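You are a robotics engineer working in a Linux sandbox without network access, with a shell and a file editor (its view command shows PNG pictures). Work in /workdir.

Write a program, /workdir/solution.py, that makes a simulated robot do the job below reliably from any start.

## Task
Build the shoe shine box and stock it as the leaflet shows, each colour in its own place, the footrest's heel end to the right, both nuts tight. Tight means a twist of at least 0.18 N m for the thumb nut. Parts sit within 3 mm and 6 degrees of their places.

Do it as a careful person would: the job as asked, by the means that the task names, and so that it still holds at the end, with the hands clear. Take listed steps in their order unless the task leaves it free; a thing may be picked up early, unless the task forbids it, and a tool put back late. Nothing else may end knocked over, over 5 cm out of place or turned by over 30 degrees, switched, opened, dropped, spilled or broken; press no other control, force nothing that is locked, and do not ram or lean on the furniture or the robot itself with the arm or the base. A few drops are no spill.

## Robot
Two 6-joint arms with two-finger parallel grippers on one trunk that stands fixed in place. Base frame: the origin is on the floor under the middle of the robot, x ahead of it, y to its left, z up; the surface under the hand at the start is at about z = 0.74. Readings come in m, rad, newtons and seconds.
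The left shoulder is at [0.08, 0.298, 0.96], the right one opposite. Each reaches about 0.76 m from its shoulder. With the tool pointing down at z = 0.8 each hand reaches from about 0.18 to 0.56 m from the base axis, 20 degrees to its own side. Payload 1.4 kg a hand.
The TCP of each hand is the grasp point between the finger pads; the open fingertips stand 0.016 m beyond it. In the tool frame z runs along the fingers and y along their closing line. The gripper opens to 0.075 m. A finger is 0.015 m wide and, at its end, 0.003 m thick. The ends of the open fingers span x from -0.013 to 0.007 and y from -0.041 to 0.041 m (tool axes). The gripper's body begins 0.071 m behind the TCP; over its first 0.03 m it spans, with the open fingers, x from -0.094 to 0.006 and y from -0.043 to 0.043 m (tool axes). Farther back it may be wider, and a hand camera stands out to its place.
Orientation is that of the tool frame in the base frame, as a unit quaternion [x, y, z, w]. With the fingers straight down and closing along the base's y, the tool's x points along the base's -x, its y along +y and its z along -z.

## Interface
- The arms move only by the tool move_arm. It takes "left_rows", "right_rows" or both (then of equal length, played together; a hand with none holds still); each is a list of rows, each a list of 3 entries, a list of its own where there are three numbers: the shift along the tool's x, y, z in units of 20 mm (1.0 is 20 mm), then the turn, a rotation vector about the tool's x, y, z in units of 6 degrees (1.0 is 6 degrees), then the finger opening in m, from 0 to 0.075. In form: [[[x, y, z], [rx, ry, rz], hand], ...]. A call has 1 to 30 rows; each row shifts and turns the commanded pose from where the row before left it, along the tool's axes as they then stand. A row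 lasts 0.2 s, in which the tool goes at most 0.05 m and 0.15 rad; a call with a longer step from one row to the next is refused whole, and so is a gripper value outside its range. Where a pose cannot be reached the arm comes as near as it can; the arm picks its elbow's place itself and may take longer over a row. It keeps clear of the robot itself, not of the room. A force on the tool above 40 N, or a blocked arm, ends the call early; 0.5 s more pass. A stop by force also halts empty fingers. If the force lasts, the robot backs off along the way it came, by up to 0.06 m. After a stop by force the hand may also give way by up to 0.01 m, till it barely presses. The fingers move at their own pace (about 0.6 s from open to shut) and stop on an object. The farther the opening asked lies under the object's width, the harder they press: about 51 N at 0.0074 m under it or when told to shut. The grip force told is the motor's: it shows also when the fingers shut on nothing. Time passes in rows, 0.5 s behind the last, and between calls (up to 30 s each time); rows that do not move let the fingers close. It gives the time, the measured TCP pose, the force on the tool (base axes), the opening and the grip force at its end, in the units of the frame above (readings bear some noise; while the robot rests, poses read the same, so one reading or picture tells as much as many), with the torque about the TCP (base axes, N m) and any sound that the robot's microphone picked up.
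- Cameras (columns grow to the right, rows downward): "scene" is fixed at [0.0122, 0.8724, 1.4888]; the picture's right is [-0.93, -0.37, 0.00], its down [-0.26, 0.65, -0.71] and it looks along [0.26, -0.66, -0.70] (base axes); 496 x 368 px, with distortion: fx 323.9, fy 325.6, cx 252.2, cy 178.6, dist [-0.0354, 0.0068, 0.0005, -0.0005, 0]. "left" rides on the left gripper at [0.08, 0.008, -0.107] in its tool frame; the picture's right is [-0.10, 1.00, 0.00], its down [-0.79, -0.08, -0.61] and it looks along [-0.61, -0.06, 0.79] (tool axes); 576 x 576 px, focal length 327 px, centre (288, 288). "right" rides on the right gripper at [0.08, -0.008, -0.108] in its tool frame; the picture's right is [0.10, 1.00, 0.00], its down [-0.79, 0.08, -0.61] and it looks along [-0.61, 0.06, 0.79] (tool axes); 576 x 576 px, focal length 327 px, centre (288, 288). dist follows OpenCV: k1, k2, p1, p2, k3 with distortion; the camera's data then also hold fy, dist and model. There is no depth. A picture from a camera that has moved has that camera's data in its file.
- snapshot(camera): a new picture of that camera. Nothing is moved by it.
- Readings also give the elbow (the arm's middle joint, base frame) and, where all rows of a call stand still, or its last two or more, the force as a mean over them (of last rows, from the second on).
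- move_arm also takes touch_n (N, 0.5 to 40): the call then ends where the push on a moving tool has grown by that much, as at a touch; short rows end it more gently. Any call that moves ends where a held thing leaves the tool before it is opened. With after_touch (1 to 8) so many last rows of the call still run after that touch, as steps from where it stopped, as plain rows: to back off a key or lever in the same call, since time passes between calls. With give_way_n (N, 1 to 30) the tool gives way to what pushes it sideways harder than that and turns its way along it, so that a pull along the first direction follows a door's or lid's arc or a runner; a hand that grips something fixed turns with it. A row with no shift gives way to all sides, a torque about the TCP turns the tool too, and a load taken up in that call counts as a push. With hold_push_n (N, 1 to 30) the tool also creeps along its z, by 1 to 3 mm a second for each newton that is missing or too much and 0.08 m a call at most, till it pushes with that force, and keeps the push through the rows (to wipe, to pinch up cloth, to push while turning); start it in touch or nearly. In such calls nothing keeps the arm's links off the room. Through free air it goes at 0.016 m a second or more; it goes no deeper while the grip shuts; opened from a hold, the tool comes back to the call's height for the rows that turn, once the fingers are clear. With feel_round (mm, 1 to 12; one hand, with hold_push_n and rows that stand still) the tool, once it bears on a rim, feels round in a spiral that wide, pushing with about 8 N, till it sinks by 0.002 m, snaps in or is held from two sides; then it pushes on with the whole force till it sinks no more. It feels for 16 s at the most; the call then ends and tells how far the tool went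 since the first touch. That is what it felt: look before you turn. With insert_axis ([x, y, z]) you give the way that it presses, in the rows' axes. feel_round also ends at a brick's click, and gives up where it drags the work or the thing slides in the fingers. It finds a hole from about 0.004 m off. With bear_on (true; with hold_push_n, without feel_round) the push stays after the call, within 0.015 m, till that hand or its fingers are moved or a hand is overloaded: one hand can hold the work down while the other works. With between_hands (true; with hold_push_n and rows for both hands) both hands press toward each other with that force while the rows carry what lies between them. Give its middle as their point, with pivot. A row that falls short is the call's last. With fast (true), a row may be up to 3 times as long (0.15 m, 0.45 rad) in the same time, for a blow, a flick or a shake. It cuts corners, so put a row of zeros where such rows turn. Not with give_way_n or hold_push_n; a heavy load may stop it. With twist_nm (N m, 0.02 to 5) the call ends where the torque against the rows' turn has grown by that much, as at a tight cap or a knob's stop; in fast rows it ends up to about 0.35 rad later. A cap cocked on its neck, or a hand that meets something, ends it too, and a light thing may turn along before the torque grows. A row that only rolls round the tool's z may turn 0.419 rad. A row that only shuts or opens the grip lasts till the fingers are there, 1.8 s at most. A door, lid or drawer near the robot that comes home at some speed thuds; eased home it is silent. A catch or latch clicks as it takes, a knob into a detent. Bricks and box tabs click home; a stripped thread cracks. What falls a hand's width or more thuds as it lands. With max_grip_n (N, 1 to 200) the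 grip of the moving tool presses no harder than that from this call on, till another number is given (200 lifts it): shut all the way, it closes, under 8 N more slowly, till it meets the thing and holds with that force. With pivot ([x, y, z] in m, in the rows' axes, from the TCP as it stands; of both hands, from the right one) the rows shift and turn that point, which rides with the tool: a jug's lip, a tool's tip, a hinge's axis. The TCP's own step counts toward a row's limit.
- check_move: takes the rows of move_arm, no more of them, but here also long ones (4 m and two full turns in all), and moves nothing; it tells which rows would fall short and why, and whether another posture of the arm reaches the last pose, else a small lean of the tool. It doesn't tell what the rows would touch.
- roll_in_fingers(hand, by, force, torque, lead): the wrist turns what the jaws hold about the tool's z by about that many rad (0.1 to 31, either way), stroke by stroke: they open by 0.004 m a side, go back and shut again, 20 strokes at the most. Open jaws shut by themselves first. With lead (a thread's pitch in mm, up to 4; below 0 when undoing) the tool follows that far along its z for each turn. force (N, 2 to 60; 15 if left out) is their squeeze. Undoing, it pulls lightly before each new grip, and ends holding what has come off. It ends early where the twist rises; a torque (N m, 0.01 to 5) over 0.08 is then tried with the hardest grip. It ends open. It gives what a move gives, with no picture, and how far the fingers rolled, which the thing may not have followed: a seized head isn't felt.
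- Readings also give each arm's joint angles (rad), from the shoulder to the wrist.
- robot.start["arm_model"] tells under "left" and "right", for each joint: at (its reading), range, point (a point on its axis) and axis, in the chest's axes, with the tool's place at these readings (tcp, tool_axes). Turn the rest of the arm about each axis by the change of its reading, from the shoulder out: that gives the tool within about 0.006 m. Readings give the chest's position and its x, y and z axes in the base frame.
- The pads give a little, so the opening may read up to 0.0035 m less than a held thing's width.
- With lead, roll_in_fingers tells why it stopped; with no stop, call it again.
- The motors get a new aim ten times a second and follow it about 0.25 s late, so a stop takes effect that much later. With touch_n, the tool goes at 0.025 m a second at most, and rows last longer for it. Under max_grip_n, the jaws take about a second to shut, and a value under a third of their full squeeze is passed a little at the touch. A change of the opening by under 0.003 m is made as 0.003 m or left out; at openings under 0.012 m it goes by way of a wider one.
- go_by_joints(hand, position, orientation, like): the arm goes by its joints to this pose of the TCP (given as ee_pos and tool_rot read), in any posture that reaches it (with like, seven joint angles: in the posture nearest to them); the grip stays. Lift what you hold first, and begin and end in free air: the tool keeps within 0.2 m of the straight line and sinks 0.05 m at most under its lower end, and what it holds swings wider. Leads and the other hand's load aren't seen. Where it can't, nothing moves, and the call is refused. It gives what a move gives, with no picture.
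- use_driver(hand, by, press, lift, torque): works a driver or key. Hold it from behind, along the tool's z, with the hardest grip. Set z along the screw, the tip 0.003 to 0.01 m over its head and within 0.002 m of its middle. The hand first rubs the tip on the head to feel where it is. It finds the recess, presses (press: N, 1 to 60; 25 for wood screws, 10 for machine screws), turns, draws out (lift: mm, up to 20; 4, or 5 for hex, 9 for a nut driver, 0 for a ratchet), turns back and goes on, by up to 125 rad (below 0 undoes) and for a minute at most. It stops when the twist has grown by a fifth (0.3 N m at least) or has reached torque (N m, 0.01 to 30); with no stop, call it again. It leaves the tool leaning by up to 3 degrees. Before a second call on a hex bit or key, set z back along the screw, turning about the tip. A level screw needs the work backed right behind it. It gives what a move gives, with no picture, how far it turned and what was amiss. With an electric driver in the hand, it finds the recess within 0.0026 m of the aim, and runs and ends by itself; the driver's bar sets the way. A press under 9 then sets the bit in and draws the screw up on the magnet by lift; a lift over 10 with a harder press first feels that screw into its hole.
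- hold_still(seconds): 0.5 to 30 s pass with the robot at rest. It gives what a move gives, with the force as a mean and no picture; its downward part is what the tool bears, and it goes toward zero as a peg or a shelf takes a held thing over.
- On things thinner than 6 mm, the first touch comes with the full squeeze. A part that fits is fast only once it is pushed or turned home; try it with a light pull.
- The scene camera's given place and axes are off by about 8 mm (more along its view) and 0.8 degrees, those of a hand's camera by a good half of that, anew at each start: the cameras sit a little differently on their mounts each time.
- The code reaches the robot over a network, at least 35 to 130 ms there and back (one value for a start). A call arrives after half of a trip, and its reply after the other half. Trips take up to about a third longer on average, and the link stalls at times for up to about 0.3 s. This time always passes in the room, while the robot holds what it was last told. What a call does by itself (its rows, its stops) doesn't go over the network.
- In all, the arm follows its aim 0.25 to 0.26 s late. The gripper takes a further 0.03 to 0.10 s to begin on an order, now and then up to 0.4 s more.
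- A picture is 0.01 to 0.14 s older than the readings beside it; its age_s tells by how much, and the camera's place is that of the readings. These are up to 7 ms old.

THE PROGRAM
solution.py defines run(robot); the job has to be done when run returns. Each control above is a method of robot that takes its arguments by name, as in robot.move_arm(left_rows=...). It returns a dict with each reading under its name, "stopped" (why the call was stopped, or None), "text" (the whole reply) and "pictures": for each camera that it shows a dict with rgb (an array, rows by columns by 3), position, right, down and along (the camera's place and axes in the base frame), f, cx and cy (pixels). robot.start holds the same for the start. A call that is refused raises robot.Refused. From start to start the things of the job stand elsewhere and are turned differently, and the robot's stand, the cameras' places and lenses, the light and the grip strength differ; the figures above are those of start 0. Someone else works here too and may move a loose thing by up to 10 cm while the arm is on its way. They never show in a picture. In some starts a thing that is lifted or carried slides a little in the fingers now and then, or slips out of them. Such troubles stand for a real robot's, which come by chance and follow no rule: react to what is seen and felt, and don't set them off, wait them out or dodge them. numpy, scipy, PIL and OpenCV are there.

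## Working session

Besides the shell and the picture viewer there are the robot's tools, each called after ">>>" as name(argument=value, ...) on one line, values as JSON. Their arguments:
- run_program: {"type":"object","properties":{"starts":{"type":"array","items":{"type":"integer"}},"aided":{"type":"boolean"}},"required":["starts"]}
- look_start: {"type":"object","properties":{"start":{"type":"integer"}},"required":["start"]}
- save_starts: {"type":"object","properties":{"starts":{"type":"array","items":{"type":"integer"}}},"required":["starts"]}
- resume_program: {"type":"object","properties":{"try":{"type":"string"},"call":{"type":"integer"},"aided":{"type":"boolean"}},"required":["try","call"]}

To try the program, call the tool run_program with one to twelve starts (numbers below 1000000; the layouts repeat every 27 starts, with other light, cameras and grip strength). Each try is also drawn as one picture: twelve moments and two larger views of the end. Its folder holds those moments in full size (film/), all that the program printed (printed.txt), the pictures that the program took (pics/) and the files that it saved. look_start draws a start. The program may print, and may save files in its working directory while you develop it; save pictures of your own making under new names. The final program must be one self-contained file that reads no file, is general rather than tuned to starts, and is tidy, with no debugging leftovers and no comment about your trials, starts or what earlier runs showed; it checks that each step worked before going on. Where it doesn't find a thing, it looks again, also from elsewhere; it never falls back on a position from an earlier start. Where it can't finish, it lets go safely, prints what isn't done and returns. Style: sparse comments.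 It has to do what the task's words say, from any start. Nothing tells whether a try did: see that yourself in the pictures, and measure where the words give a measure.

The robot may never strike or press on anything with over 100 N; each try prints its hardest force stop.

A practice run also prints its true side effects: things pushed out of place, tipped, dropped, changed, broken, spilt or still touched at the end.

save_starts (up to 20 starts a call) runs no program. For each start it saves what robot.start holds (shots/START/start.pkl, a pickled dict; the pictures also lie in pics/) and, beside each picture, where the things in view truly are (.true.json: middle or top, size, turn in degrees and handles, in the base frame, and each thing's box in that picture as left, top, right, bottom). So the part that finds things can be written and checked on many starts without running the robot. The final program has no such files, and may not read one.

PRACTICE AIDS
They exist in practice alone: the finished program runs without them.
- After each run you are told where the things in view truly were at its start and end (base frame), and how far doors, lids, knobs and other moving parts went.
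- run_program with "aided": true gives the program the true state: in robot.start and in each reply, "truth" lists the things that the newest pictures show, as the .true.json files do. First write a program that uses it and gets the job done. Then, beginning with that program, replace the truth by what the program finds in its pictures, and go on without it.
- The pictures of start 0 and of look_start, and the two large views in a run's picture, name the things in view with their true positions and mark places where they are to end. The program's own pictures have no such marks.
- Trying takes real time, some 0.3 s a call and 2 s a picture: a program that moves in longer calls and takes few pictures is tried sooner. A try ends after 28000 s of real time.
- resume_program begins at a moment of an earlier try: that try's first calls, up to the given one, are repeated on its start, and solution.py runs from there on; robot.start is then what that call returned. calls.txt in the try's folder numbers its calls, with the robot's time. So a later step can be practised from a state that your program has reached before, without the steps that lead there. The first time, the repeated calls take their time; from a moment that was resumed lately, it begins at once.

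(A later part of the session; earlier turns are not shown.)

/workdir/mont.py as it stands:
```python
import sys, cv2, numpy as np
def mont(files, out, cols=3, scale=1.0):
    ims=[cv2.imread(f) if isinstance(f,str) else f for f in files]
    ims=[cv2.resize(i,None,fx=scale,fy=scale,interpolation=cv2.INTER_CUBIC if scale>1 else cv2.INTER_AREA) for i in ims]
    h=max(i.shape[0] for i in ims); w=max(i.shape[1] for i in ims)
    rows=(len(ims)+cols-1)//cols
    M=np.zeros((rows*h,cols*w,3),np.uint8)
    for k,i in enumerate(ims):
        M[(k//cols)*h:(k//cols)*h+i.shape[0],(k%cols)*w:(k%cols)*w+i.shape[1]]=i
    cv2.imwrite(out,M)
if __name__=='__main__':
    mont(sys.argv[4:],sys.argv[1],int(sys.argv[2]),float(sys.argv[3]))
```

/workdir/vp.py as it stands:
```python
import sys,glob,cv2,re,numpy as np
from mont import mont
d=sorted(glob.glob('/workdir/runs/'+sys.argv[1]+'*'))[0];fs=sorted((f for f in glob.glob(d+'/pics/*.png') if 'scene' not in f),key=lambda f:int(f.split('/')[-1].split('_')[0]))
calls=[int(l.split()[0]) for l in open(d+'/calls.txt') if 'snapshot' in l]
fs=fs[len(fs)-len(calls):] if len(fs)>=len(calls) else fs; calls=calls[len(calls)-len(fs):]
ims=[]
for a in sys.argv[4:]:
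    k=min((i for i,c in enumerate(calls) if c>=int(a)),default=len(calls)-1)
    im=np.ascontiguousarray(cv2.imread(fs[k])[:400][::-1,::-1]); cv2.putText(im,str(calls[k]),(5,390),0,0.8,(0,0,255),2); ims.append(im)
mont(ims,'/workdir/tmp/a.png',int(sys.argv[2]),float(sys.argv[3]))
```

```bash
cd /workdir; cat src/f_world.py
```

```text
# ---------------------------------------------------------------- what stands where

def spread(across, up, tilt, yaw):
    """A pose covariance from spreads in mm and degrees."""
    return np.diag([across * MM, across * MM, up * MM, tilt * DEG, tilt * DEG, yaw * DEG]) ** 2


MAP = 400, 250
DIVIDERS, LOOSE = ('long divider', 'short divider'), ('brush', 'carton', 'flask')
STOCK = LOOSE + ('jar', 'dauber')
ROUND, TILTS = 24, (-28, -14, -7, 0, 7, 14, 21, 28, 35, 42, 49, 56, 62, 67)
COLOURS = {('brush', 'black'): 'black', ('brush', 'brown'): 'chestnut', ('brush', 'natural'): 'beech',
           ('carton', 'blue'): 'blue', ('carton', 'green'): 'green',
           ('jar', 'black'): 'black', ('jar', 'brown'): 'mocha', ('jar', 'oxblood'): 'oxblood', ('jar', 'neutral'): 'cream',
           ('dauber', 'black'): 'black', ('dauber', 'natural'): 'beech'}


def along(yaw, width, places, heights, y=0):
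    """Grasps (x, y, z, yaw, width, cost) along a line of a part, the best first; in mm and degrees."""
    return [(x, y, z, yaw, width, 0.1 * (i + j) + 0.002 * width) for i, x in enumerate(places) for j, z in enumerate(heights)]


def both_ways(holds):
    return holds + [(-x, -y, z, yaw + 180, width, cost) for x, y, z, yaw, width, cost in holds]


# For each kind: its shape, its turns of symmetry, the squeeze that it bears and its grasps.
KINDS = {'box': (make_box, 1, 200, both_ways(along(0, 66, (0, 50, -50, 100, -100), (29,), -62.5)
                                             + along(0, 9, (0, 75, -75, 100, -100), (29,), 92.5)
                                             + along(90, 9, (58,), (29,), 135.5) + along(90, 9, (58,), (29,), -135.5))),
         'footrest': (make_footrest, 1, 200, both_ways(along(0, 50, (0, -30, 30, -60, 60), (3, 7)))),
         'flask': (make_flask, 2, 30, along(0, 48, (0, -12, -27), (42, 48, 54))),
         'brush': (make_brush, 2, 200, along(0, 48, (0, -12, -25), (40.5, 42.5))),
         'carton': (make_carton, 2, 10, along(0, 48, (0, -12, -27), (42, 48, 54, 58))),
         'jar': (make_jar, ROUND, 200, along(0, 40, (0,), (32, 37, 41))),
         'upright': (make_upright, 2, 200, along(90, 16, (0,), (80, 92, 102)) + along(0, 50, (0,), (80, 92, 102))),
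         'nut': (make_nut, ROUND, 200, along(0, 25, (0,), (9.5, 11))),
         'long divider': (lambda: make_divider(134.5, (-44.5, 44.5), True), 2, 200, along(0, 5, (0, -20, -70), (14, 20))),
         'short divider': (lambda: make_divider(61.5, (0,), False), 2, 200, along(0, 5, (15, -28, -34), (15, 22))),
         'dauber': (make_dauber, ROUND, 200, along(0, 24, (0,), (62, 65)))}

# Where a part that has fallen over can be pinched from any side: x, z, the axis across, the width, and the fingertips' depth.
PINCHES = {'footrest': [(x, 6, 1, 50, 5) for x in (-100, -40, 40, 100)] + [(x, 6, 2, 12, 9) for x in (-142, 40, 142)],
           'flask': [(x, z, 1, 48, 7) for x in (-22, 22) for z in (15, 45)] + [(x, 31.7, 2, 63.5, -6) for x in (-27, 27)],
           'brush': [(x, 37, 1, 48, 7) for x in (-22, 0, 22)] + [(x, 24, 2, 48, -6) for x in (-22, 22)],
           'carton': [(x, z, 1, 48, 7) for x in (-22, 22) for z in (15, 45)] + [(x, 32, 2, 64, -6) for x in (-22, 22)],
           'jar': [(0, z, 1, 40, 7) for z in (9, 23, 37)],
           'upright': [(0, z, k, width, 6) for z in (42, 70, 98) for k, width in ((0, 16), (1, 50))],
           'nut': [(0, 6, 1, 25, 5)],
           'long divider': [(x, 14.6, k, width, depth) for x in (-90, -20, 20, 90) for k, width, depth in ((1, 5, 7), (2, 30, 1.2))],
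           'short divider': [(x, 14.6, k, width, depth) for x in (-45, -22, 22, 45) for k, width, depth in ((1, 5, 7), (2, 30, 1.2))],
           'dauber': [(0, 62, 1, 24, 7)] + [(0, z, 1, 12, 4) for z in (15, 35)]}
WEIGHTS = {'footrest': 1.8, 'flask': 1.4, 'upright': 0.6, 'brush': 0.5, 'jar': 0.5, 'carton': 0.4}
Grips = namedtuple('Grips', 'grasps widths costs')
TIP = 15.4 * MM


class Part(Thing):
    def __init__(self, kind, colour=None):
        make, self.folds, self.squeeze, holds = KINDS[kind]
        super().__init__(f'{colour} {kind}' if colour else kind, make(), COLOURS.get((kind, colour)))
        self.kind, self.weight, self.seat, self.last, self.tight = kind, WEIGHTS.get(kind, 0.1), None, None, False
        self.holds, self.misses, self.tries, self.unsure, self.stayed = [], [], 0, False, False
        self.twins = np.array([flat(0, 0, 0, 2 * math.pi * k / self.folds) for k in range(self.folds)])
        rows = [(flat(0, 0, z * MM, yaw * DEG) @ tool_down(x * MM, y * MM, 0, 0, tilt) @ frame(-PAD * EZ), width * MM,
                 cost + 0.5 * (tilt / 40) ** 2 + 0.003 * abs(tilt))
                for x, y, z, yaw, width, cost in holds for tilt in TILTS]
        self.usual = Grips(*map(np.array, zip(*rows)))
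        for x, z, k, width, depth in PINCHES.get(kind, ()):
            for side, angle in itertools.product((1, -1)[:1 + (self.folds != ROUND)], range(0, 360, 15)):
                across = np.eye(3)[k] * side
                ahead = turn(across * angle * DEG) @ np.eye(3)[k - 1]
                rows.append((frame((x * MM, 0, z * MM), np.c_[cross(across, ahead), across, ahead]) @ frame((depth * MM - TIP) * EZ), width * MM, 0.8))
        self.spare = Grips(*map(np.array, zip(*rows)))

    @property
    def upright(self):
        return self.pose[2, 2] > 0.97

    @property
    def holder(self):
        return self.parent if isinstance(self.parent, Arm) else None

    def lengthwise(self, pose):
        """How far a long part may be mistaken along itself."""
        slip = np.r_[pose[:3, 0], 0, 0, 0] * 0.08 * self.shape.hi[0]
        return np.outer(slip, slip)

    def doubt(self, across, up, tilt, yaw):
        return spread(across, up, tilt, 0 if self.folds == ROUND and self.local is not None and self.upright else yaw)


def cell_of(points):
    return tuple(np.clip(np.rint((points[..., k] + at) / 0.004), 0, n - 1).astype(np.int32) for k, at, n in zip((1, 0), (0.8, 0), MAP))


def make_kit():
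    return ([Part('footrest'), Part('flask')] + [Part(*key) for key in COLOURS if key[0] != 'dauber']
            + [Part(kind) for kind in ('upright', 'nut') * 2 + ('long divider',) + ('short divider',) * 2]
            + [Part('dauber', colour) for colour in ('natural', 'black')])


class World:
    """The robot, the things around it and what the pictures tell of them."""

    CELL = 0.005

    def __init__(self, robot):
        self.robot = robot
        self.left, self.right = self.arms = [Arm(name, self) for name in ('left', 'right')]
        self.box, self.leaflet = Part('box'), Thing('leaflet', make_leaflet())
        self.trays = [Thing('parts tray', make_tray(123, PARTS_HOLDERS)), Thing('stock tray', make_tray(138, STOCK_HOLDERS))]
        self.parts = make_kit()
        self.things = [self.box, self.leaflet] + self.trays + self.parts
        self.belief = Belief(self.arms, self.things + [arm.hand for arm in self.arms])

    def call(self, control, **arguments):
        reply = getattr(self.robot, control)(**arguments)
        for arm in self.arms:
            arm.read(reply)
        return reply

    def other(self, arm):
        return self.right if arm is self.left else self.left

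    def known(self, *but):
        return [t for t in self.things if t.local is not None and t not in but]

    @property
    def cargo(self):
        return [p for p in self.parts if p.parent is self.box]

    def put(self, thing, pose, covariance, parent=None):
        thing.parent, thing.local = parent, inv(parent.pose) @ pose if parent else pose
        R = np.kron(np.eye(2), parent.pose[:3, :3] if parent else np.eye(3))
        self.belief.reset(thing.span, R.T @ covariance @ R)

    def loosen(self, thing, covariance):
        R = np.kron(np.eye(2), thing.parent.pose[:3, :3] if thing.parent else np.eye(3))
        self.belief.widen(thing.span, R.T @ covariance @ R)

    def picture(self, arm, strained=False):
        picture = self.robot.snapshot(camera=arm.name)['pictures'][arm.name]
        arm.q = arm.sharpened(arm.q, arm.mount[:3, 3], picture['position'], 0.4)
        self.belief.shake(arm, 2.5 if strained else 1)
        return View(arm, picture, [(shape, pose, -6 * MM) for shape, pose in self.other(arm).bodies()])

    def screens(self, thing):
        bodies = [(t.shape, t.pose, 0.25 * MM) for t in self.known(thing)]
        return lambda view: bodies + view.robot(thing is not view.arm.hand)

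    def match(self, view, thing, slack=0):
        view.refresh()
        A, S = self.belief.relative(view, thing)
        return A, Match([view], thing.shape, thing.pose, S + slack, self.screens(thing))

    def track(self, view, thing, least=0.55, slack=None):
        """Fit a thing in a picture and learn from it; None where too little of it is in view."""
        A, match = self.match(view, thing)
        if not match.enough:
            return None
        for extra, bar in () if slack is None else ((slack, least + 0.05), (slack + thing.doubt(8, 0, 0, 1), 0.72)):
            if match.quality < least + 0.2 or match.surprise > 16:
                wider = self.match(view, thing, extra)[1]
                if wider.quality > max(bar, match.quality + 0.03 - 0.003 * match.surprise):
                    self.loosen(thing, extra)
                    match = wider
        log('track', view.arm.name, thing.name, f'q {match.quality:.2f} n {match.count:.0f} s {match.surprise:.0f}', match.nudge * 1e3)
        if match.quality < least or match.surprise > 45:
            return False
        keep = np.eye(6)
        if thing in self.parts:
            # The size of a small thing in the picture tells little of its distance.
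            ray = np.r_[apply(thing.pose, thing.shape.middle) - view.eye, 0, 0, 0]
            ray *= norm(ray) / view.f / thing.shape.reach * (2 if thing.holder else 1)
            keep -= np.outer(match.H @ ray, ray) / (1 + ray @ match.H @ ray)
        self.belief.absorb(A, keep @ match.H, keep @ match.g)
        view.refresh()
        return True

    def touch(self, thing, base, point):
        """Learn that the thing's underside rests on this point of the base."""
        point, size, H = apply(base.pose, point), len(self.belief.P), np.diag([0, 0, 1 / 0.0003, 0, 0, 0]) ** 2
        self.belief.absorb(thing.sway(point, size) - base.sway(point, size), H, H[2] * apply(inv(thing.pose), point)[2])

    def refit(self, view, thing, starts, S, handicap=lambda pose: 0):
        """Move the thing to where it fits best near one of the starts, if that is clearly better than where it is."""
        stay = self.match(view, thing)[1]
        if stay.quality > 0.85 or not stay.enough:
            return False

        def beats(fit):
            gain = 0.12 if thing.kind in DIVIDERS else 0.07 + 0.6 / math.sqrt(fit.count + 1)
            return fit.quality - handicap(fit.pose) > max(0.5, stay.quality + gain) and fit.count > 0.4 * stay.count

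        fits = [Match([view], thing.shape, T, S, self.screens(thing)) for T in starts]
        fits = [m for m in fits if beats(m) and not self.collides(thing, m.pose)]
        if fits:
            best = max(fits, key=lambda m: m.quality * m.count / (m.count + 8) - handicap(m.pose))
            log('REFIT', thing.name, f'q {stay.quality:.2f} -> {best.quality:.2f}', offset(best.pose, thing.pose) * 1e3)
            self.put(thing, best.pose, S * 0.2, thing.parent)
        return bool(fits)

    def ground(self, xy):
        on_tray = [np.all(np.abs(apply(inv(t.pose), (*xy, TABLE))[:2]) < t.shape.hi[:2]) for t in self.trays if t.local is not None]
        return TRAY if any(on_tray) else TABLE

    def relief(self, *but):
        """The height of what stands on the table, cell by cell."""
        top = np.full(MAP, TABLE, np.float32)
        for hull in sorted((apply(t.pose, h) for t in self.known(*but) if not isinstance(t.parent, Arm) for h in t.shape.hulls),
                           key=lambda h: h[:, 2].max()):
            cv2.fillConvexPoly(top, cv2.convexHull(np.stack(cell_of(hull)[::-1], 1)), float(hull[:, 2].max()))
        return top

    def floor_plan(self, *but, front=-0.19):
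        """A function that tells how far points of the table top are from its edges and from all that stands on it."""
        free = (self.relief(*but) < TRAY + 0.003).astype(np.uint8)
        for xs, ys in (((front, -2), (-2, 2)), ((-2, 2), (-0.62, -2))):
            beyond = apply(self.aisle, [(x, y, 0) for x in xs for y in ys])
            cv2.fillConvexPoly(free, cv2.convexHull(np.rint((beyond[:, :2] + (0, 0.8)) / 0.004).astype(np.int32)), 0)
        gaps = cv2.distanceTransform(free, cv2.DIST_L2, 5) * 0.004
        return lambda points: gaps[cell_of(points)]

    def layers(self, thing, views, corner, size):
        """A function that gives, for each level, how much the views agree on the thing's colours in each cell."""
        evidence = [v.evidence(thing, self.known(thing, *self.trays)) for v in views]

        @cache
        def layer(level):
            total = sum(v.on_plane(e, shifted(corner, level * 0.004 * EZ), self.CELL, size) for v, e in zip(views, evidence))
            return np.pad(np.exp((total[..., 0] - 0.06 * len(views)) / (total[..., 1] + 0.05 * len(views))) - 0.2, 50)
        return layer

    def tumbles(self, part, views, around, reach, most):
        """Like guesses, for a part that may lie any way up on whatever stands around a point."""
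        rng, top, n = np.random.default_rng(len(views)), self.relief(part), int((2.5 * reach + part.shape.reach) / self.CELL)
        corner = flat(*(around[:2] - n * self.CELL), TABLE)
        layer = self.layers(part, views, corner, (2 * n, 2 * n))
        volume = np.array([layer(k) for k in range(55)])
        skin, inside, halo = (p - part.shape.middle for p in (part.shape.skin[:70], part.shape.probes[0], part.shape.halo))

        def mean(points):
            i, j, k = np.moveaxis(np.rint((points - corner[:3, 3]) / (self.CELL, self.CELL, 0.004)).astype(int) + (50, 50, 0), -1, 0)
            return (volume[np.clip(k, 0, 54), np.clip(j, 0, 2 * n + 99), np.clip(i, 0, 2 * n + 99)] * (k >= 0)).mean(1)

        count = 20000
        faces = np.array([about(0, a * math.pi / 2) for a in (0, 0, 1, 2, 3)] + [about(1, a * math.pi / 2) for a in (1, 3)])
        rest, lean = faces[rng.integers(7, size=count)], rng.normal(size=(count, 3)) * rng.choice([0, 0, 0.15, 0.45], (count, 1))
        lean[:, 2] = rng.uniform(-math.pi, math.pi, count)
        xy = around[:2] + rng.normal(size=(count, 2)) * reach * rng.choice([0.4, 1], (count, 1))
        for step in (0.012, 0.008, 0.005, 0.003, 0):
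            T = np.tile(np.eye(4), (len(xy), 1, 1))
            T[:, :2, 3], T[:, :3, :3] = xy, about(2, lean[:, 2]) @ about(1, lean[:, 1]) @ about(0, lean[:, 0]) @ rest
            points = carried(T, skin)
            T[:, 2, 3] = (top[cell_of(points)] - points[..., 2]).max(1)
            points = carried(T, inside)
            scores = mean(points) - 0.6 * mean(carried(T, halo)) - 0.04 * np.linalg.norm(xy - around[:2], axis=1) / reach
            scores -= 0.03 * np.minimum(np.abs(lean[:, :2]).sum(1) / 0.1, 1)
            marks = np.c_[points.mean(1), points.std(1), 0.015 * T[:, 2, 2]]
            order, kept = np.argsort(-scores)[:3000], []
            while len(order) and len(kept) < (150 if step else most):
                kept.append(order[0])
                order = order[np.linalg.norm(marks[order] - marks[order[0]], axis=1) > 0.009]
            if step:
                k = np.repeat(kept, 40)
                noise = rng.normal(size=(len(k), 5)) * step * (np.arange(len(k)) % 40 > 0)[:, None]
                noise[:, 2:4] *= rng.random((len(k), 1)) < 0.5
                xy, lean, rest = xy[k] + noise[:, :2], lean[k] + noise[:, 2:] / part.shape.reach, rest[k]
        return [(float(scores[k]), T[k] @ frame(-part.shape.middle)) for k in kept]

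    def guesses(self, thing, views, rests, yaws, window, most):
        """Poses at which the pictures have the thing's colours, the likeliest first."""
        origin, x0, x1, y0, y1 = window
        corner = flat(*apply(origin, (x0, y0, 0))[:2], 0, yaw_of(origin))
        size = int((x1 - x0) / self.CELL), int((y1 - y0) / self.CELL)
        layer = self.layers(thing, views, corner, size)

        def mean(points):
            cells = np.rint(points / (self.CELL, self.CELL, 0.004)).astype(int) + (50, 50, 0)
            return sum(layer(k)[j:j + size[1], i:i + size[0]] for i, j, k in cells) / len(cells)

        inside, beside = thing.shape.probes
        poses = [flat(0, 0, 0, yaw) @ rest for rest in rests for yaw in yaws]
        scores = np.array([mean(apply(T, inside)) - 0.8 * mean(apply(T, beside)) for T in poses])
        middles = np.array([apply(T, thing.shape.middle) for T in poses])
        corners = np.array([apply(T, inside) for T in poses]) - middles[:, None]
        found = []
        while len(found) < most and scores.max() > 0.06:
            k, j, i = np.unravel_index(scores.argmax(), scores.shape)
            found.append((float(scores[k, j, i]), corner @ shifted(poses[k], (i * self.CELL, j * self.CELL, 0))))
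            apart = [np.linalg.norm(corners - corners[k] * (s, s, 1), axis=2).max(1) for s in (1, -1)[:1 + (thing.folds > 1)]]
            for n in np.flatnonzero(np.min(apart, 0) < 0.5 * thing.shape.reach):
                u, v = np.rint((middles[k, :2] - middles[n, :2]) / self.CELL).astype(int) + (i, j)
                cv2.circle(scores[n], (int(u), int(v)), int(2 + thing.shape.reach / 0.025), 0, -1)
        return found

    def tint(self, thing, pose, views, paint=None):
        """From 0 to 1, how well the thing's surface would have its colours at this pose."""
        screens = self.screens(thing)
        found = [v.likeness(paint or thing.paint_of(p))[pixels] for v in views
                 for p, pixels in v.patches(thing.shape, pose, screens(v)) if not paint or p == 'own']
        found = np.concatenate(found + [np.zeros(3)])
        return float(found.mean())

    def right_way_up(self, carton, pose, views):
        """The pose or its upside-down twin, whichever has the carton's white print on the upper half."""
        spots, screens = MM * np.array(list(itertools.product(range(-24, 25, 3), (-24.6, 24.6), range(35, 54, 2)))), self.screens(carton)

        def paleness(T):
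            points, found = apply(T, spots), [np.full(20, 0.35)]
            for view in self.best_views(carton, pose, views, 6):
                seen = points[view.sees(points, screens(view) + [(carton.shape, T, 0)])]
                colours = view.light[tuple(np.rint(view.project(seen)).astype(int).T[::-1])] + 1e-6
                found.append(colours.min(1) / colours.max(1))
            return np.concatenate(found).mean() + 0.02 * T[2, 2]

        return max(pose, pose @ frame(2 * carton.shape.middle, about(0, math.pi)), key=paleness)

    def grounded(self, part, pose, views):
        """Fit a lying part anew on the ground, level if that will do, unless it lies on something."""
        middle, k = apply(pose, part.shape.middle), np.abs(pose[2, :3]).argmax()
        level = frame(middle, turn(cross(pose[:3, k] * np.sign(pose[2, k]), EZ))) @ frame(-middle) @ pose
        lifts = [max(self.ground(p[:2]) - p[2] for p in apply(T, part.shape.skin[:100])) for T in (level, pose)]
        if lifts[1] < -0.003:
            return pose
        fits = [Match(self.best_views(part, pose, views, 4), part.shape, raised(T, lift), spread(5, 0.3, 0.3, 2) + part.lengthwise(T), self.screens(part))
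                for T, lift in zip((level, pose), lifts)]
        log('grounded', np.array(lifts) * 1e3, [f'{m.quality:.2f}' for m in fits])
        return fits[int(fits[1].quality > fits[0].quality + 0.08)].pose

    def best_views(self, thing, pose, views, most):
        screens, points = self.screens(thing), apply(pose, thing.shape.probes[0])
        worth = [v.sees(points, screens(v)).mean() ** 2 / norm(v.eye - pose[:3, 3]) for v in views]
        return [views[k] for k in np.argsort(worth)[::-1][:most] if worth[k] > 0.2]

    def collides(self, thing, pose):
        points = apply(pose, thing.shape.skin)
        return any(t.shape.buries(apply(inv(t.pose), points)).mean() > 0.08 for t in self.known(thing))

    def find(self, part, views, window, around=None, reach=0.0):
        """Search the pictures for a part that stands in the window or lies around a point; tells whether it was found."""
        part.parent = part.local = None
        size, turns = norm(part.shape.hi[:2]), part.folds != ROUND
        steps = 2 * int(math.pi * size / part.folds / 0.008) + 2 if turns else 1
        rest = flat(0, 0, TRAY + (0.008 if part.kind == 'footrest' else 0.001))
        standing = self.guesses(part, views, [rest], np.arange(steps) * 2 * math.pi / part.folds / steps, window, 9)
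        searches = [(standing, spread(4, 2.5, 1.2, turns * min(14, 0.4 / size)))]
        if reach:
            searches.append((self.tumbles(part, views, around, reach, 16), spread(4, 3, *[min(9, 0.3 / part.shape.reach)] * 2)))
        best = 0.28, None
        for leads, S in searches:
            bar = -1
            for score, pose in leads:
                if score < bar:
                    break
                near, M = self.best_views(part, pose, views, 4), moved_to(pose[:3, 3], apply(pose, part.shape.middle))
                match = Match(near, part.shape, pose, M @ S @ M.T + part.lengthwise(pose), self.screens(part))
                if match.count < 15 or self.collides(part, match.pose):
                    continue
                tint = self.tint(part, match.pose, near)
                merit = min(match.quality, match.quality ** 2 / 0.6) * tint ** 0.6 * (0.8 + 0.4 * score) * match.count / (match.count + 10)
                # The leaflet's print is easily taken for a part in front of it.
                merit *= min(1, 0.5 + 6 * self.leaflet.shape.distance(apply(inv(self.leaflet.pose) @ match.pose, part.shape.skin)).mean())
                log('find', part.name, f'{score:.2f} q {match.quality:.2f} n {match.count:.0f} tint {tint:.2f} m {merit:.2f}', match.pose[:3, 3] * 1e3, match.pose[:3, 2], yaw_of(match.pose) / DEG)
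                if merit > best[0] + 0.02 * (leads is not standing):
                    best, bar = (merit, match.pose), score * (merit + 0.15) * (leads is standing)
        if best[1] is not None:
            pose = best[1] if best[1][2, 2] > 0.97 else self.grounded(part, best[1], views)
            pose = self.right_way_up(part, pose, views) if part.kind == 'carton' else pose
            self.put(part, pose, spread(1.5, 1, 1, 2 * (turns or pose[2, 2] < 0.97)))
        return best[1] is not None

    def find_near(self, part, views, around, reach):
        return self.find(part, views, (frame(around), *(-0.07 - 2 * reach, 0.07 + 2 * reach) * 2), around, reach)

    def recheck(self, part, views):
        """Fit a resting part anew in several pictures; tells whether it is still there."""
        near = self.best_views(part, part.pose, views, 4)
        stay, moved = (Match(near, part.shape, part.pose, part.doubt(k, 0.4 * k, 0.5 * k, k), self.screens(part)) for k in (0.8, 2.5))
        if moved.count > 60 and moved.quality > max(0.55, stay.quality + 0.25):
            self.put(part, moved.pose, part.doubt(0.7, 0.7, 0.7, 0.7), part.parent)
        log('RECHECK', part.name, f'{stay.quality:.2f} {moved.quality:.2f} n {stay.count:.0f}', offset(moved.pose, stay.pose) * 1e3)
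        return max(stay.quality, moved.quality - 0.2) >= 0.35 or stay.count <= 30

    def revisit(self, views, things):
        """Learn from earlier pictures, those that are surest of their place first."""
        now, left = [(arm.q, arm.slack) for arm in self.arms], list(views)

        def recall(view):
            view.arm.q, view.arm.slack = view.q, view.slack
            self.belief.shake(view.arm)
            view.refresh()
            return sum(view.sees(apply(t.pose, t.shape.probes[0]), view.robot()).mean() ** 2 / np.trace(self.belief.relative(view, t)[1][:3, :3])
                       for t in things if t not in self.parts)

        while left:
            view = max(left, key=recall)
            left.remove(view)
            recall(view)
            for thing in [view.arm.hand] * (view.gap > OPEN - 0.001) + things:
                self.track(view, thing, 0.5)
        for arm, (q, slack) in zip(self.arms, now):
            arm.q, arm.slack = q, slack
            self.belief.shake(arm)

    def find_box(self, views):
        best = 70, self.box.local
        leads = [(score, pose, view) for view in views for score, pose in
                 self.guesses(self.box, [view], [flat(0, 0, TABLE)], np.arange(30) * 6 * DEG, (np.eye(4), 0.2, 0.8, -0.4, 0.4), 1)]
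        for _, pose, view in sorted(leads, key=lambda lead: -lead[0]):
            for yaw in (0, math.pi):
                self.box.local = pose @ flat(0, 0, 0, yaw)
                match = Match([view], self.box.shape, self.box.pose, spread(12, 14, 3, 5), self.screens(self.box))
                merit = match.count * (match.quality - 0.6)
                log('box', view.arm.name, f'q {match.quality:.2f} n {match.count:.0f}', match.pose[:3, 3] * 1e3, yaw_of(match.pose) / DEG)
                if merit > best[0]:
                    best = merit, flat(*match.pose[:2, 3], TABLE, yaw_of(match.pose))
            if best[0] > 170:
                break
        self.box.local = best[1]
        if best[0] > 70:
            self.put(self.box, best[1], spread(25, 0, 0, 5))
        return best[0] > 70

    def find_trays(self, views):
        """Put each tray where it fits a picture best; gives these pictures, or None if a tray is missing."""
        y, clearest = self.box.pose[1, 3], []
        for tray, side in zip(self.trays, (1, -1)):
            window, best = (np.eye(4), 0.15, 0.75, *sorted((y + side * 0.15, y + side * 0.55))), (0, None, None)
            for _, pose in self.guesses(tray, views, [flat(0, 0, TABLE)], np.arange(-30, 31, 3) * DEG, window, 3):
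                for view in self.best_views(tray, pose, views, 3):
                    match = Match([view], tray.shape, pose, spread(12, 3, 0.6, 3), self.screens(tray))
                    log('tray', f'q {match.quality:.2f} n {match.count:.0f}', match.pose[:3, 3] * 1e3, yaw_of(match.pose) / DEG)
                    best = max(best, (match.count * (match.quality - 0.4), match.pose, view), key=lambda option: option[0])
            if best[0] < 10:
                return None
            self.put(tray, flat(*best[1][:2, 3], TABLE, yaw_of(best[1])), spread(8, 0.3, 0, 1.5))
            clearest.append(best[2])
        return clearest

    def calibrate(self, views):
        """Learn the arms' errors from the box and the trays, and find the leaflet."""
        for arm in self.arms:
            arm.errors[arm.FOOT] = arm.USUAL[arm.FOOT] + arm.TIES @ arm.errors[arm.OFFSET]
            self.belief.reset(arm.span, 0.2 * arm.prior)
        self.put(self.box, self.box.pose, spread(8, 0, 0, 1.2))
        self.revisit(views, [self.box])
        for tray, view in zip(self.trays, self.find_trays(views) or ()):
            self.revisit([view], [self.box, tray])
        for _ in range(2):
            self.revisit(views, [self.box] + self.trays)
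        behind = self.aisle @ flat(0.225, 0, 0)
        match = Match(self.best_views(self.box, self.box.pose, views, 6), self.leaflet.shape, behind, spread(25, 1, 0.5, 4),
                      self.screens(self.leaflet))
        log('leaflet', f'q {match.quality:.2f} n {match.count:.0f}', (inv(self.aisle) @ match.pose)[:3, 3] * 1e3, match.nudge[3:] / DEG)
        self.put(self.leaflet, match.pose if match.quality > 0.4 else behind, spread(3, 1, 0.5, 1))

    @property
    def aisle(self):
        """The middle of the free strip between the trays, with x along it."""
        ends = [apply(t.pose, (0, -side * t.shape.hi[1], 0)) for t, side in zip(self.trays, (1, -1))]
        return flat(*np.mean(ends, 0)[:2], TABLE, np.mean([yaw_of(t.pose) for t in self.trays]))

    def tell_colours(self, kind, views):
        """Give each found part of a kind the colour that suits the whole set best."""
        parts = [p for p in self.parts if p.kind == kind and p.local is not None and p.parent is None]
        labels = [(p.name, p.colour) for p in parts]
        fit = np.log([[0.02 + self.tint(p, p.pose, views, colour) for _, colour in labels] for p in parts])
        log('colours', kind, np.exp(fit).round(2).tolist())
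        for part, k in zip(parts, max(itertools.permutations(range(len(parts))), key=lambda o: fit[np.arange(len(o)), o].sum())):
            part.name, part.colour = labels[k]
```

```bash
cd /workdir; python3 vp.py 040_start168 3 0.9 87 89 94 98 110 112
```

```text
(no output)
```

View /workdir/tmp/a.png

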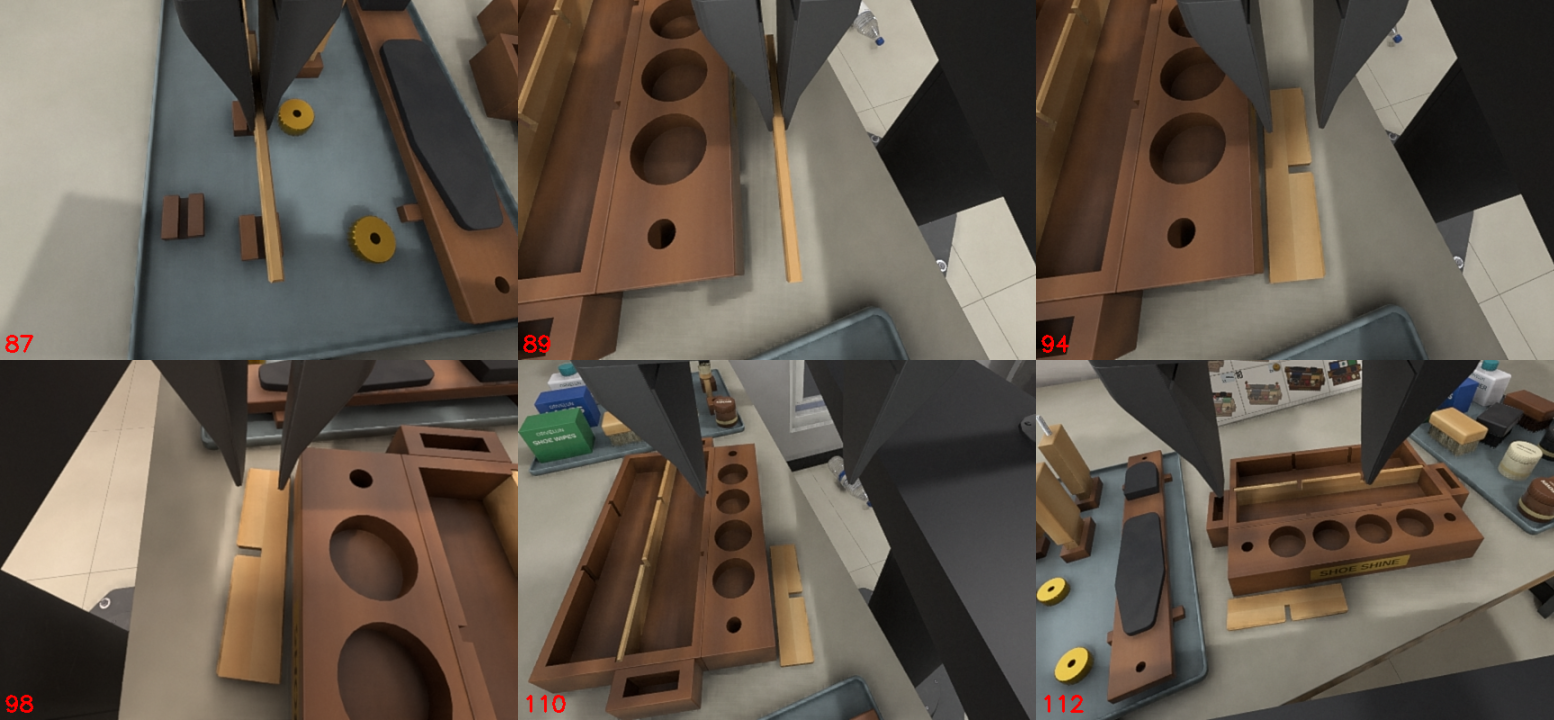

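```bash
cd /workdir; for f in runs/0[23]*_start*/log.txt runs/040*/log.txt; do grep -H -E "PLAN (short|long) divider.*\] (False|True)$" $f | grep -v -E "\) False False" | cut -c1-170; done | head -50; cat dev/mock.py | head -80; cat par.sh mk.sh
```

```text
runs/020_start14/log.txt:[116] PLAN long divider 2.3 left [ 0.5  0.3 31.9] 14.3 (0, 0) [520. 480. 740.] False
runs/020_start14/log.txt:[226] PLAN short divider 1.9 right [-21.1  -0.2  17.1] 5.8 (0, 0) [ 500. -220.  740.] False
runs/020_start18/log.txt:[442] PLAN short divider 2.3 left [26.8  0.4 29.2] 3.5 (0, 0) [320. 140. 740.] False
runs/021_start1/log.txt:[149] PLAN short divider 1.1 left [-38.6   0.   29.6] 5.0 35.0 (5, 0) [560. 180. 740.] False
runs/021_start4/log.txt:[72] PLAN long divider 2.3 left [-1.3 -0.1 22.6] 4.3 7.2 (0, 0) [480. 240. 740.] False
runs/021_start4/log.txt:[113] PLAN long divider 2.1 left [ 0.6  0.1 23.8] 4.3 0.7 (0, 0) [560. 100. 740.] False
runs/021_start4/log.txt:[156] PLAN long divider 2.1 left [-0.  -0.1 25.2] 4.3 0.2 (0, 0) [560. 100. 740.] False
runs/021_start4/log.txt:[199] PLAN long divider 2.0 left [ 0.2 -0.1 20.9] 4.3 0.4 (0, 0) [560. 100. 740.] False
runs/021_start4/log.txt:[224] PLAN long divider 2.1 left [-0.3 -0.1 23.1] 4.3 0.2 (0, 0) [560. 100. 740.] False
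runs/028_start60/log.txt:[82] PLAN short divider 1.9 left [16.   0.  30.9] 5.0 7.0 (5, 0) [260.  80. 740.] False
runs/028_start62/log.txt:[362] PLAN long divider 2.3 left [ 3.6  0.4 15.7] 4.1 1.9 (0, 0) [600.  -95.2 874.5] False
runs/028_start62/log.txt:[494] PLAN long divider 2.2 left [-0.4  0.4 27.2] 4.4 1.4 (0, 0) [620.  -75.2 874.5] False
runs/028_start62/log.txt:[593] PLAN short divider 1.6 left [11.2  0.  30.1] 5.0 28.0 (5, 0) [480. 500. 740.] False
runs/028_start62/log.txt:[612] PLAN short divider 1.7 left [11.2  0.  30.1] 5.0 28.0 (5, 0) [480. 500. 740.] False
runs/028_start62/log.txt:[626] PLAN long divider 0.9 left [-26.    0.   26.2] 5.0 49.0 (0, 0) [600. 120. 740.] False
runs/028_start67/log.txt:[128] PLAN short divider 2.3 right [30.5  1.8 57.1] 4.3 29.7 (0, 0) [ 240. -120.  740.] False
runs/028_start67/log.txt:[143] PLAN short divider 2.0 left [-41.3  13.7  15.2] 30.5 90.0 (0, 0) [ 359.9  166.  1001.6] True
runs/028_start67/log.txt:[302] PLAN short divider 1.7 left [16.9  0.  30.8] 5.0 14.0 (5, 0) [540. 160. 740.] False
runs/028_start73/log.txt:[122] PLAN short divider 2.3 left [-20.4  -0.6  46.2] 4.1 18.8 (0, 0) [260.   0. 740.] False
runs/028_start73/log.txt:[141] PLAN short divider 2.3 right [-15.1   0.7  47.6] 4.3 2.8 (0, 0) [ 540. -160.  740.] False
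runs/028_start73/log.txt:[251] PLAN short divider 2.2 right [34.6 -1.9 62.5] 4.3 82.6 (0, 0) [441.5 144.5 916.3] True
runs/028_start73/log.txt:[257] PLAN short divider 2.7 right [55.7 -5.1 81.2] 4.3 93.0 (0, 0) [436.9  54.8 927.5] True
runs/028_start73/log.txt:[267] PLAN short divider 2.2 right [ 55.7 -14.2  88.6] 4.3 78.5 (0, 0) [520. -60. 740.] False
runs/028_start73/log.txt:[283] PLAN short divider 1.7 right [-45.  -14.2  15.2] 30.5 90.0 (0, 0) [434.5 -54.8 921.8] True
runs/028_start76/log.txt:[159] PLAN short divider 1.9 left [16.9  0.  30.8] 5.0 14.0 (0, 0) [240.  40. 740.] False
runs/028_start78/log.txt:[90] PLAN short divider 2.3 left [-29.4  -0.   36. ] 4.3 24.9 (0, 0) [540. 140. 740.] False
runs/030_start93/log.txt:[119] PLAN short divider 2.3 left [14.1 -0.6 27.5] 4.1 3.3 (0, 0) [480. 400. 740.] False
runs/031_start100/log.txt:[88] PLAN long divider 2.2 left [-0.8  0.2 21. ] 4.3 0.9 (0, 0) [260. -60. 740.] False
runs/031_start103/log.txt:[121] PLAN short divider 1.9 left [16.9  0.  29.8] 5.0 14.0 (0, 0) [520. 160. 740.] False
runs/031_start82/log.txt:[106] PLAN short divider 1.1 left [-38.6   0.   28.6] 5.0 35.0 (5, 0) [560. 180. 740.] False
runs/031_start87/log.txt:[77] PLAN short divider 1.8 left [16.   0.  29.9] 5.0 7.0 (5, 0) [540. 140. 740.] False
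runs/031_start89/log.txt:[213] PLAN long divider 2.0 left [ 0.7 -0.1 23.6] 4.3 0.5 (0, 0) [520.  40. 740.] False
runs/031_start89/log.txt:[271] PLAN short divider 2.3 left [-29.4  -0.2  31.5] 4.1 0.5 (0, 0) [520. 120. 740.] False
runs/031_start94/log.txt:[130] PLAN short divider 1.7 left [16.9  0.  22.8] 5.0 14.0 (5, 0) [540. 160. 740.] False
runs/031_start94/log.txt:[148] PLAN short divider 1.9 left [-16.9   0.   29.8] 5.0 14.0 (0, 0) [540. 160. 740.] False
runs/031_start94/log.txt:[166] PLAN short divider 1.9 left [-16.9   0.   29.8] 5.0 14.0 (0, 0) [540. 160. 740.] False
runs/031_start94/log.txt:[184] PLAN short divider 1.9 left [-16.9   0.   29.8] 5.0 14.0 (0, 0) [560. 180. 740.] False
runs/031_start94/log.txt:[201] PLAN short divider 1.9 left [-16.9   0.   29.8] 5.0 14.0 (0, 0) [540. 160. 740.] False
runs/031_start94/log.txt:[218] PLAN short divider 1.9 left [16.9  0.  29.8] 5.0 14.0 (0, 0) [540. 160. 740.] False
runs/031_start94/log.txt:[235] PLAN short divider 1.9 left [-16.9   0.   29.8] 5.0 14.0 (0, 0) [520. 140. 740.] False
runs/031_start94/log.txt:[253] PLAN short divider 1.9 left [-16.9   0.   29.8] 5.0 14.0 (0, 0) [560. 180. 740.] False
runs/031_start94/log.txt:[270] PLAN short divider 1.9 left [-16.9   0.   29.8] 5.0 14.0 (0, 0) [540. 160. 740.] False
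runs/031_start94/log.txt:[288] PLAN short divider 1.8 left [-16.9   0.   29.8] 5.0 14.0 (0, 0) [540. 160. 740.] False
runs/031_start94/log.txt:[306] PLAN short divider 1.9 left [-16.9   0.   29.8] 5.0 14.0 (0, 0) [560. 180. 740.] False
runs/031_start94/log.txt:[324] PLAN short divider 1.8 left [-16.9   0.   29.8] 5.0 14.0 (0, 0) [560. 200. 740.] False
runs/031_start94/log.txt:[342] PLAN short divider 1.8 left [-16.9   0.   22.8] 5.0 14.0 (0, 0) [560. 180. 740.] False
runs/031_start94/log.txt:[359] PLAN short divider 1.8 left [-16.9   0.   29.8] 5.0 14.0 (0, 0) [560. 180. 740.] False
runs/031_start94/log.txt:[377] PLAN short divider 1.8 left [-16.9   0.   29.8] 5.0 14.0 (0, 0) [540. 160. 740.] False
runs/031_start94/log.txt:[394] PLAN short divider 1.8 left [-16.9   0.   29.8] 5.0 14.0 (0, 0) [540. 160. 740.] False
runs/035_start121/log.txt:[116] PLAN short divider 1.7 left [16.9  0.  22.8] 5.0 14.0 (0, 5) [560. 180. 740.] False
exec(open('/workdir/dev/off.py').read())
CALLS=[0]
def save(*a): pass
class Bot:
    class Refused(Exception): pass
class Mock(Job):
    """Kinematics only: no contacts, and every fit succeeds."""
    n=0; clock=0; want=0.026; turns=0
    def call(s,control,**k):
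        s.n+=1; s.clock+=.7
        for a in s.arms:
            if k.get('hand')==a.name: a.cmd=a.q
            rows=k.get(a.name+'_rows')
            if rows:
                assert len(rows)<=30; s.clock+=.2*len(rows)
                T=chain(a.cmd)[0]
                for sh,w,g in rows:
                    assert norm(sh)<=2.5 and norm(w)*6*DEG<=.15
                    T=T@frame(np.array(sh)*.02,turn(np.array(w)*6*DEG)); a.cmd=aim=solve_chain(T)[0]
                    aim=aim-(a.held.weight*droop(aim) if a.held else 0); a.passed(np.clip(a.q,aim-a.drag*.9,aim+a.drag*.9))
                a.gap=g or s.want; a.twist=.4
        stop=None
        if 'twist_nm' in k:
            s.turns+=1; stop='torque' if s.turns%3==0 else None
        return {'stopped':stop,'text':''}
    def grasp(s,arm,part,grasp,width,skew=(0,0)): s.want=width; Job.grasp(s,arm,part,grasp,width,skew)
    def hand_over(s,part,leg): s.want=leg.taker.width; Job.hand_over(s,part,leg)
    def picture(s,arm,*a): s.n+=1; return View(arm,dict(rgb=np.zeros((576,576,3),np.uint8),f=327,cx=288,cy=288),[])
    def track(s,*a,**k): return True
    def refit(s,v,part,starts,S,*a):
        if len(starts)<4 and part.parent is s.box: s.put(part,starts[0],S,part.parent)
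    def nut_height(s,arm,nut): Job.nut_height(s,arm,nut); return .001
def fresh(job,cls=Mock):
    for p in job.parts+[job.box]:
        f=Part(p.kind); p.usual,p.spare,p.squeeze,p.shape=f.usual,f.spare,f.squeeze,f.shape; p.tight=False; p.holds=[]; p.unsure=False; p.weight=f.weight; p.last=getattr(p,'last',None)
    for a in job.arms: a.load,a.drag,a.bias=0,MM*np.array([5.3,13.5,8,6,6.7,6.6]),np.zeros(6)
    job.berth=job.box.pose; job.left.cmd=job.left.aim; job.right.cmd=job.right.aim; job.__class__=cls; job.robot=Bot
    return job
def only(*keys):
    global log
    def log(*a):
        if a[0] in keys: print(*[(f'{x:.1f}' if isinstance(x,float) else (np.round(x,1) if isinstance(x,np.ndarray) else x)) for x in a])
if __name__=='__main__' and sys.argv[0].endswith('mock.py'):
    only('TROUBLE','stroke',*os.environ.get('K','').split())
    for run in sys.argv[1:]:
        job=fresh(restore(glob.glob(f'/workdir/runs/{run}*/box.pk')[0])); print(run); t=time.time()
        for step in job.open_steps(): job.install(*step)
        print(job.n,'calls',round(job.clock),'s',round(time.time()-t),'cpu')
        job.wind_up()
#!/bin/bash
# par.sh script args... : splits the args over two processes
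export OMP_NUM_THREADS=1 OPENBLAS_NUM_THREADS=1; s=$1; shift; n=$(( ($#+1)/2 ))
(timeout 560 python3 $s "${@:1:$n}" > /workdir/tmp/o1 2>&1 & timeout 560 python3 $s "${@:$((n+1))}" > /workdir/tmp/o2 2>&1; wait); cat /workdir/tmp/o1 /workdir/tmp/o2
#!/bin/sh
cd /workdir; cat src/[a-z]_*.py dev/head.py "$@" > solution.py; python3 -m py_compile solution.py && wc -l solution.py
```

```bash
cd /workdir; cat dev/off.py | head -80; ls runs/*/box.pk | wc -l; ls runs/*/box.pk | sed 's/.*start//; s/\/box.pk//' | awk '{print $1%27}' | sort -n | uniq -c | awk '{printf "%s:%s ", $2,$1}'
```

```text
import sys,pickle,glob,time,os
sys.path.insert(0,'/workdir')
for _f in sorted(glob.glob('/workdir/src/[a-y]_*.py')): exec(compile(open(_f).read(),_f,'exec'))
np.set_printoptions(precision=2,suppress=True,linewidth=200)
from mont import mont
def load(f): return pickle.load(open(f,'rb'))
def paint(view,bodies,scale=1,box=None,others=(),gamma=1):
    im=view.rgb[:,:,::-1]
    if gamma!=1: im=(255*(im/255.)**gamma).astype(np.uint8)
    im=cv2.resize(im,None,fx=scale,fy=scale,interpolation=cv2.INTER_CUBIC)
    for sh,T in bodies:
        o=Outline(view,sh,T,list(others)+[(s,P,.25*MM) for s,P in bodies if P is not T])
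        if o.count:
            for p in o.uv: cv2.circle(im,tuple(((p+.5)*scale*16-8).astype(int).tolist()),8 if scale<2 else 12,(0,255,0),-1,cv2.LINE_AA,4)
    if box: x0,y0,x1,y1=box;im=im[::-1,::-1][int(y0*scale):int(y1*scale),int(x0*scale):int(x1*scale)][::-1,::-1]
    return np.ascontiguousarray(im[::-1,::-1])
VERBOSE=True
def log(*a):
    if VERBOSE: print(*[(f'{x:.1f}' if isinstance(x,float) else (np.round(x,1) if isinstance(x,np.ndarray) else x)) for x in a])
class Fake:
    def __init__(s,start): s.start=start;s.next=None
    def snapshot(s,camera): return s.next
class _U(pickle.Unpickler):
    def persistent_load(s,k): return None if k=='robot' else globals()[k]
def _fat(s,d): s.__dict__.update(d);s.light=cv2.GaussianBlur(LINEAR[s.rgb],(0,0),.7)
View.__setstate__=_fat
Shape.bores=[]
def restore(path): return _U(open(path,'rb')).load()[1]
def last(n,name): return sorted(glob.glob(f'/workdir/runs/*_start{n}/{name}'))[-1]
import json
def pic(run,call):
    d=sorted(glob.glob('/workdir/runs/'+run+'*'))[0];fs=sorted((f for f in glob.glob(d+'/pics/*.png') if 'scene' not in f),key=lambda f:int(f.split('/')[-1].split('_')[0]))
    calls=[int(l.split()[0]) for l in open(d+'/calls.txt') if 'snapshot' in l]
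    f=fs[len(fs)-len(calls)+calls.index(call)]
    j=json.load(open(f[:-4]+'.json')); j['rgb']=cv2.imread(f)[:,:,::-1].copy(); j['name']=f.split('_')[-1][:-4]
    return j
def view_at(job,run,call):
    """Rebuilds the View of a snapshot call, setting the arm's joints from the camera's pose."""
    j=pic(run,call); arm=job.left if j['name']=='left' else job.right
    arm.q=solve_chain(inv(arm.foot)@camera_of(j)@inv(arm.mount))[0]
    job.robot=Fake(None); job.robot.next={'pictures':{arm.name:j}}
    return job.picture(arm)
def snaps(run):
    d=sorted(glob.glob('/workdir/runs/'+run+'*'))[0]
    return [int(l.split()[0]) for l in open(d+'/calls.txt') if 'snapshot' in l]
import traceback
def excuse():
    e=sys.exc_info()[1]
    return str(e) if isinstance(e,Trouble) else traceback.format_exc()
def at(run,call):
    """The job as it stood at a snapshot, with that view."""
    d=sorted(glob.glob('/workdir/runs/'+run+'*'))[0]; job=restore(d+'/box.pk'); f=open(d+'/states.pk','rb')
    while True:
        c,name,arms,things,P=pickle.load(f)
        if c>=call: break
    job.belief.P=P; all_=job.arms+job.things
    for a,r in zip(job.arms,arms): a.q,a.slack,a.errors,a.gap,a.opening=r; a.held=None; a.aim=a.q
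    for t,(n,col,loc,par,seat) in zip(job.things,things):
        t.name,t.colour,t.local,t.parent,t.seat=n,col,loc,None if par is None else all_[par],seat
        if par is not None and par<2: all_[par].held=t
        if isinstance(t,Part): g=Part(t.kind); t.holds=[t.local]; t.unsure=False; t.usual,t.spare,t.shape,t.weight=g.usual,g.spare,g.shape,g.weight
    arm=job.left if name=='left' else job.right
    return job,View(arm,pic(run,c),[(s,T,-6*MM) for s,T in job.other(arm).bodies()])
def layouts():
    L={}
    for f in sorted(glob.glob('/workdir/runs/*/box.pk')):
        r=f.split('/')[-2]; L[int(r.split('start')[1])%27]=r
    return dict(sorted(L.items()))
def zoom(job,v,things,point,w=125,h=80,scale=3,gamma=.7):
    H,W=v.rgb.shape[:2]; cu=v.project(np.array([point]))[0]
    x=int(np.clip(W-cu[0],w,W-w));y=int(np.clip(H-cu[1],h,H-h))
    return paint(v,[(p.shape,p.pose) for p in things],scale,(x-w,y-h,x+w,y+h),[(t.shape,t.pose,.25*MM) for t in job.known(*things)],gamma=gamma)
Part.misses=[]

Part.stayed=False
Part.tries=0
111
0:8 1:4 2:3 3:3 4:5 5:6 6:5 7:4 8:6 9:2 10:2 11:4 12:1 13:7 14:5 15:2 16:2 17:4 18:5 19:4 20:6 21:4 22:4 23:2 24:4 25:5 26:4 
```

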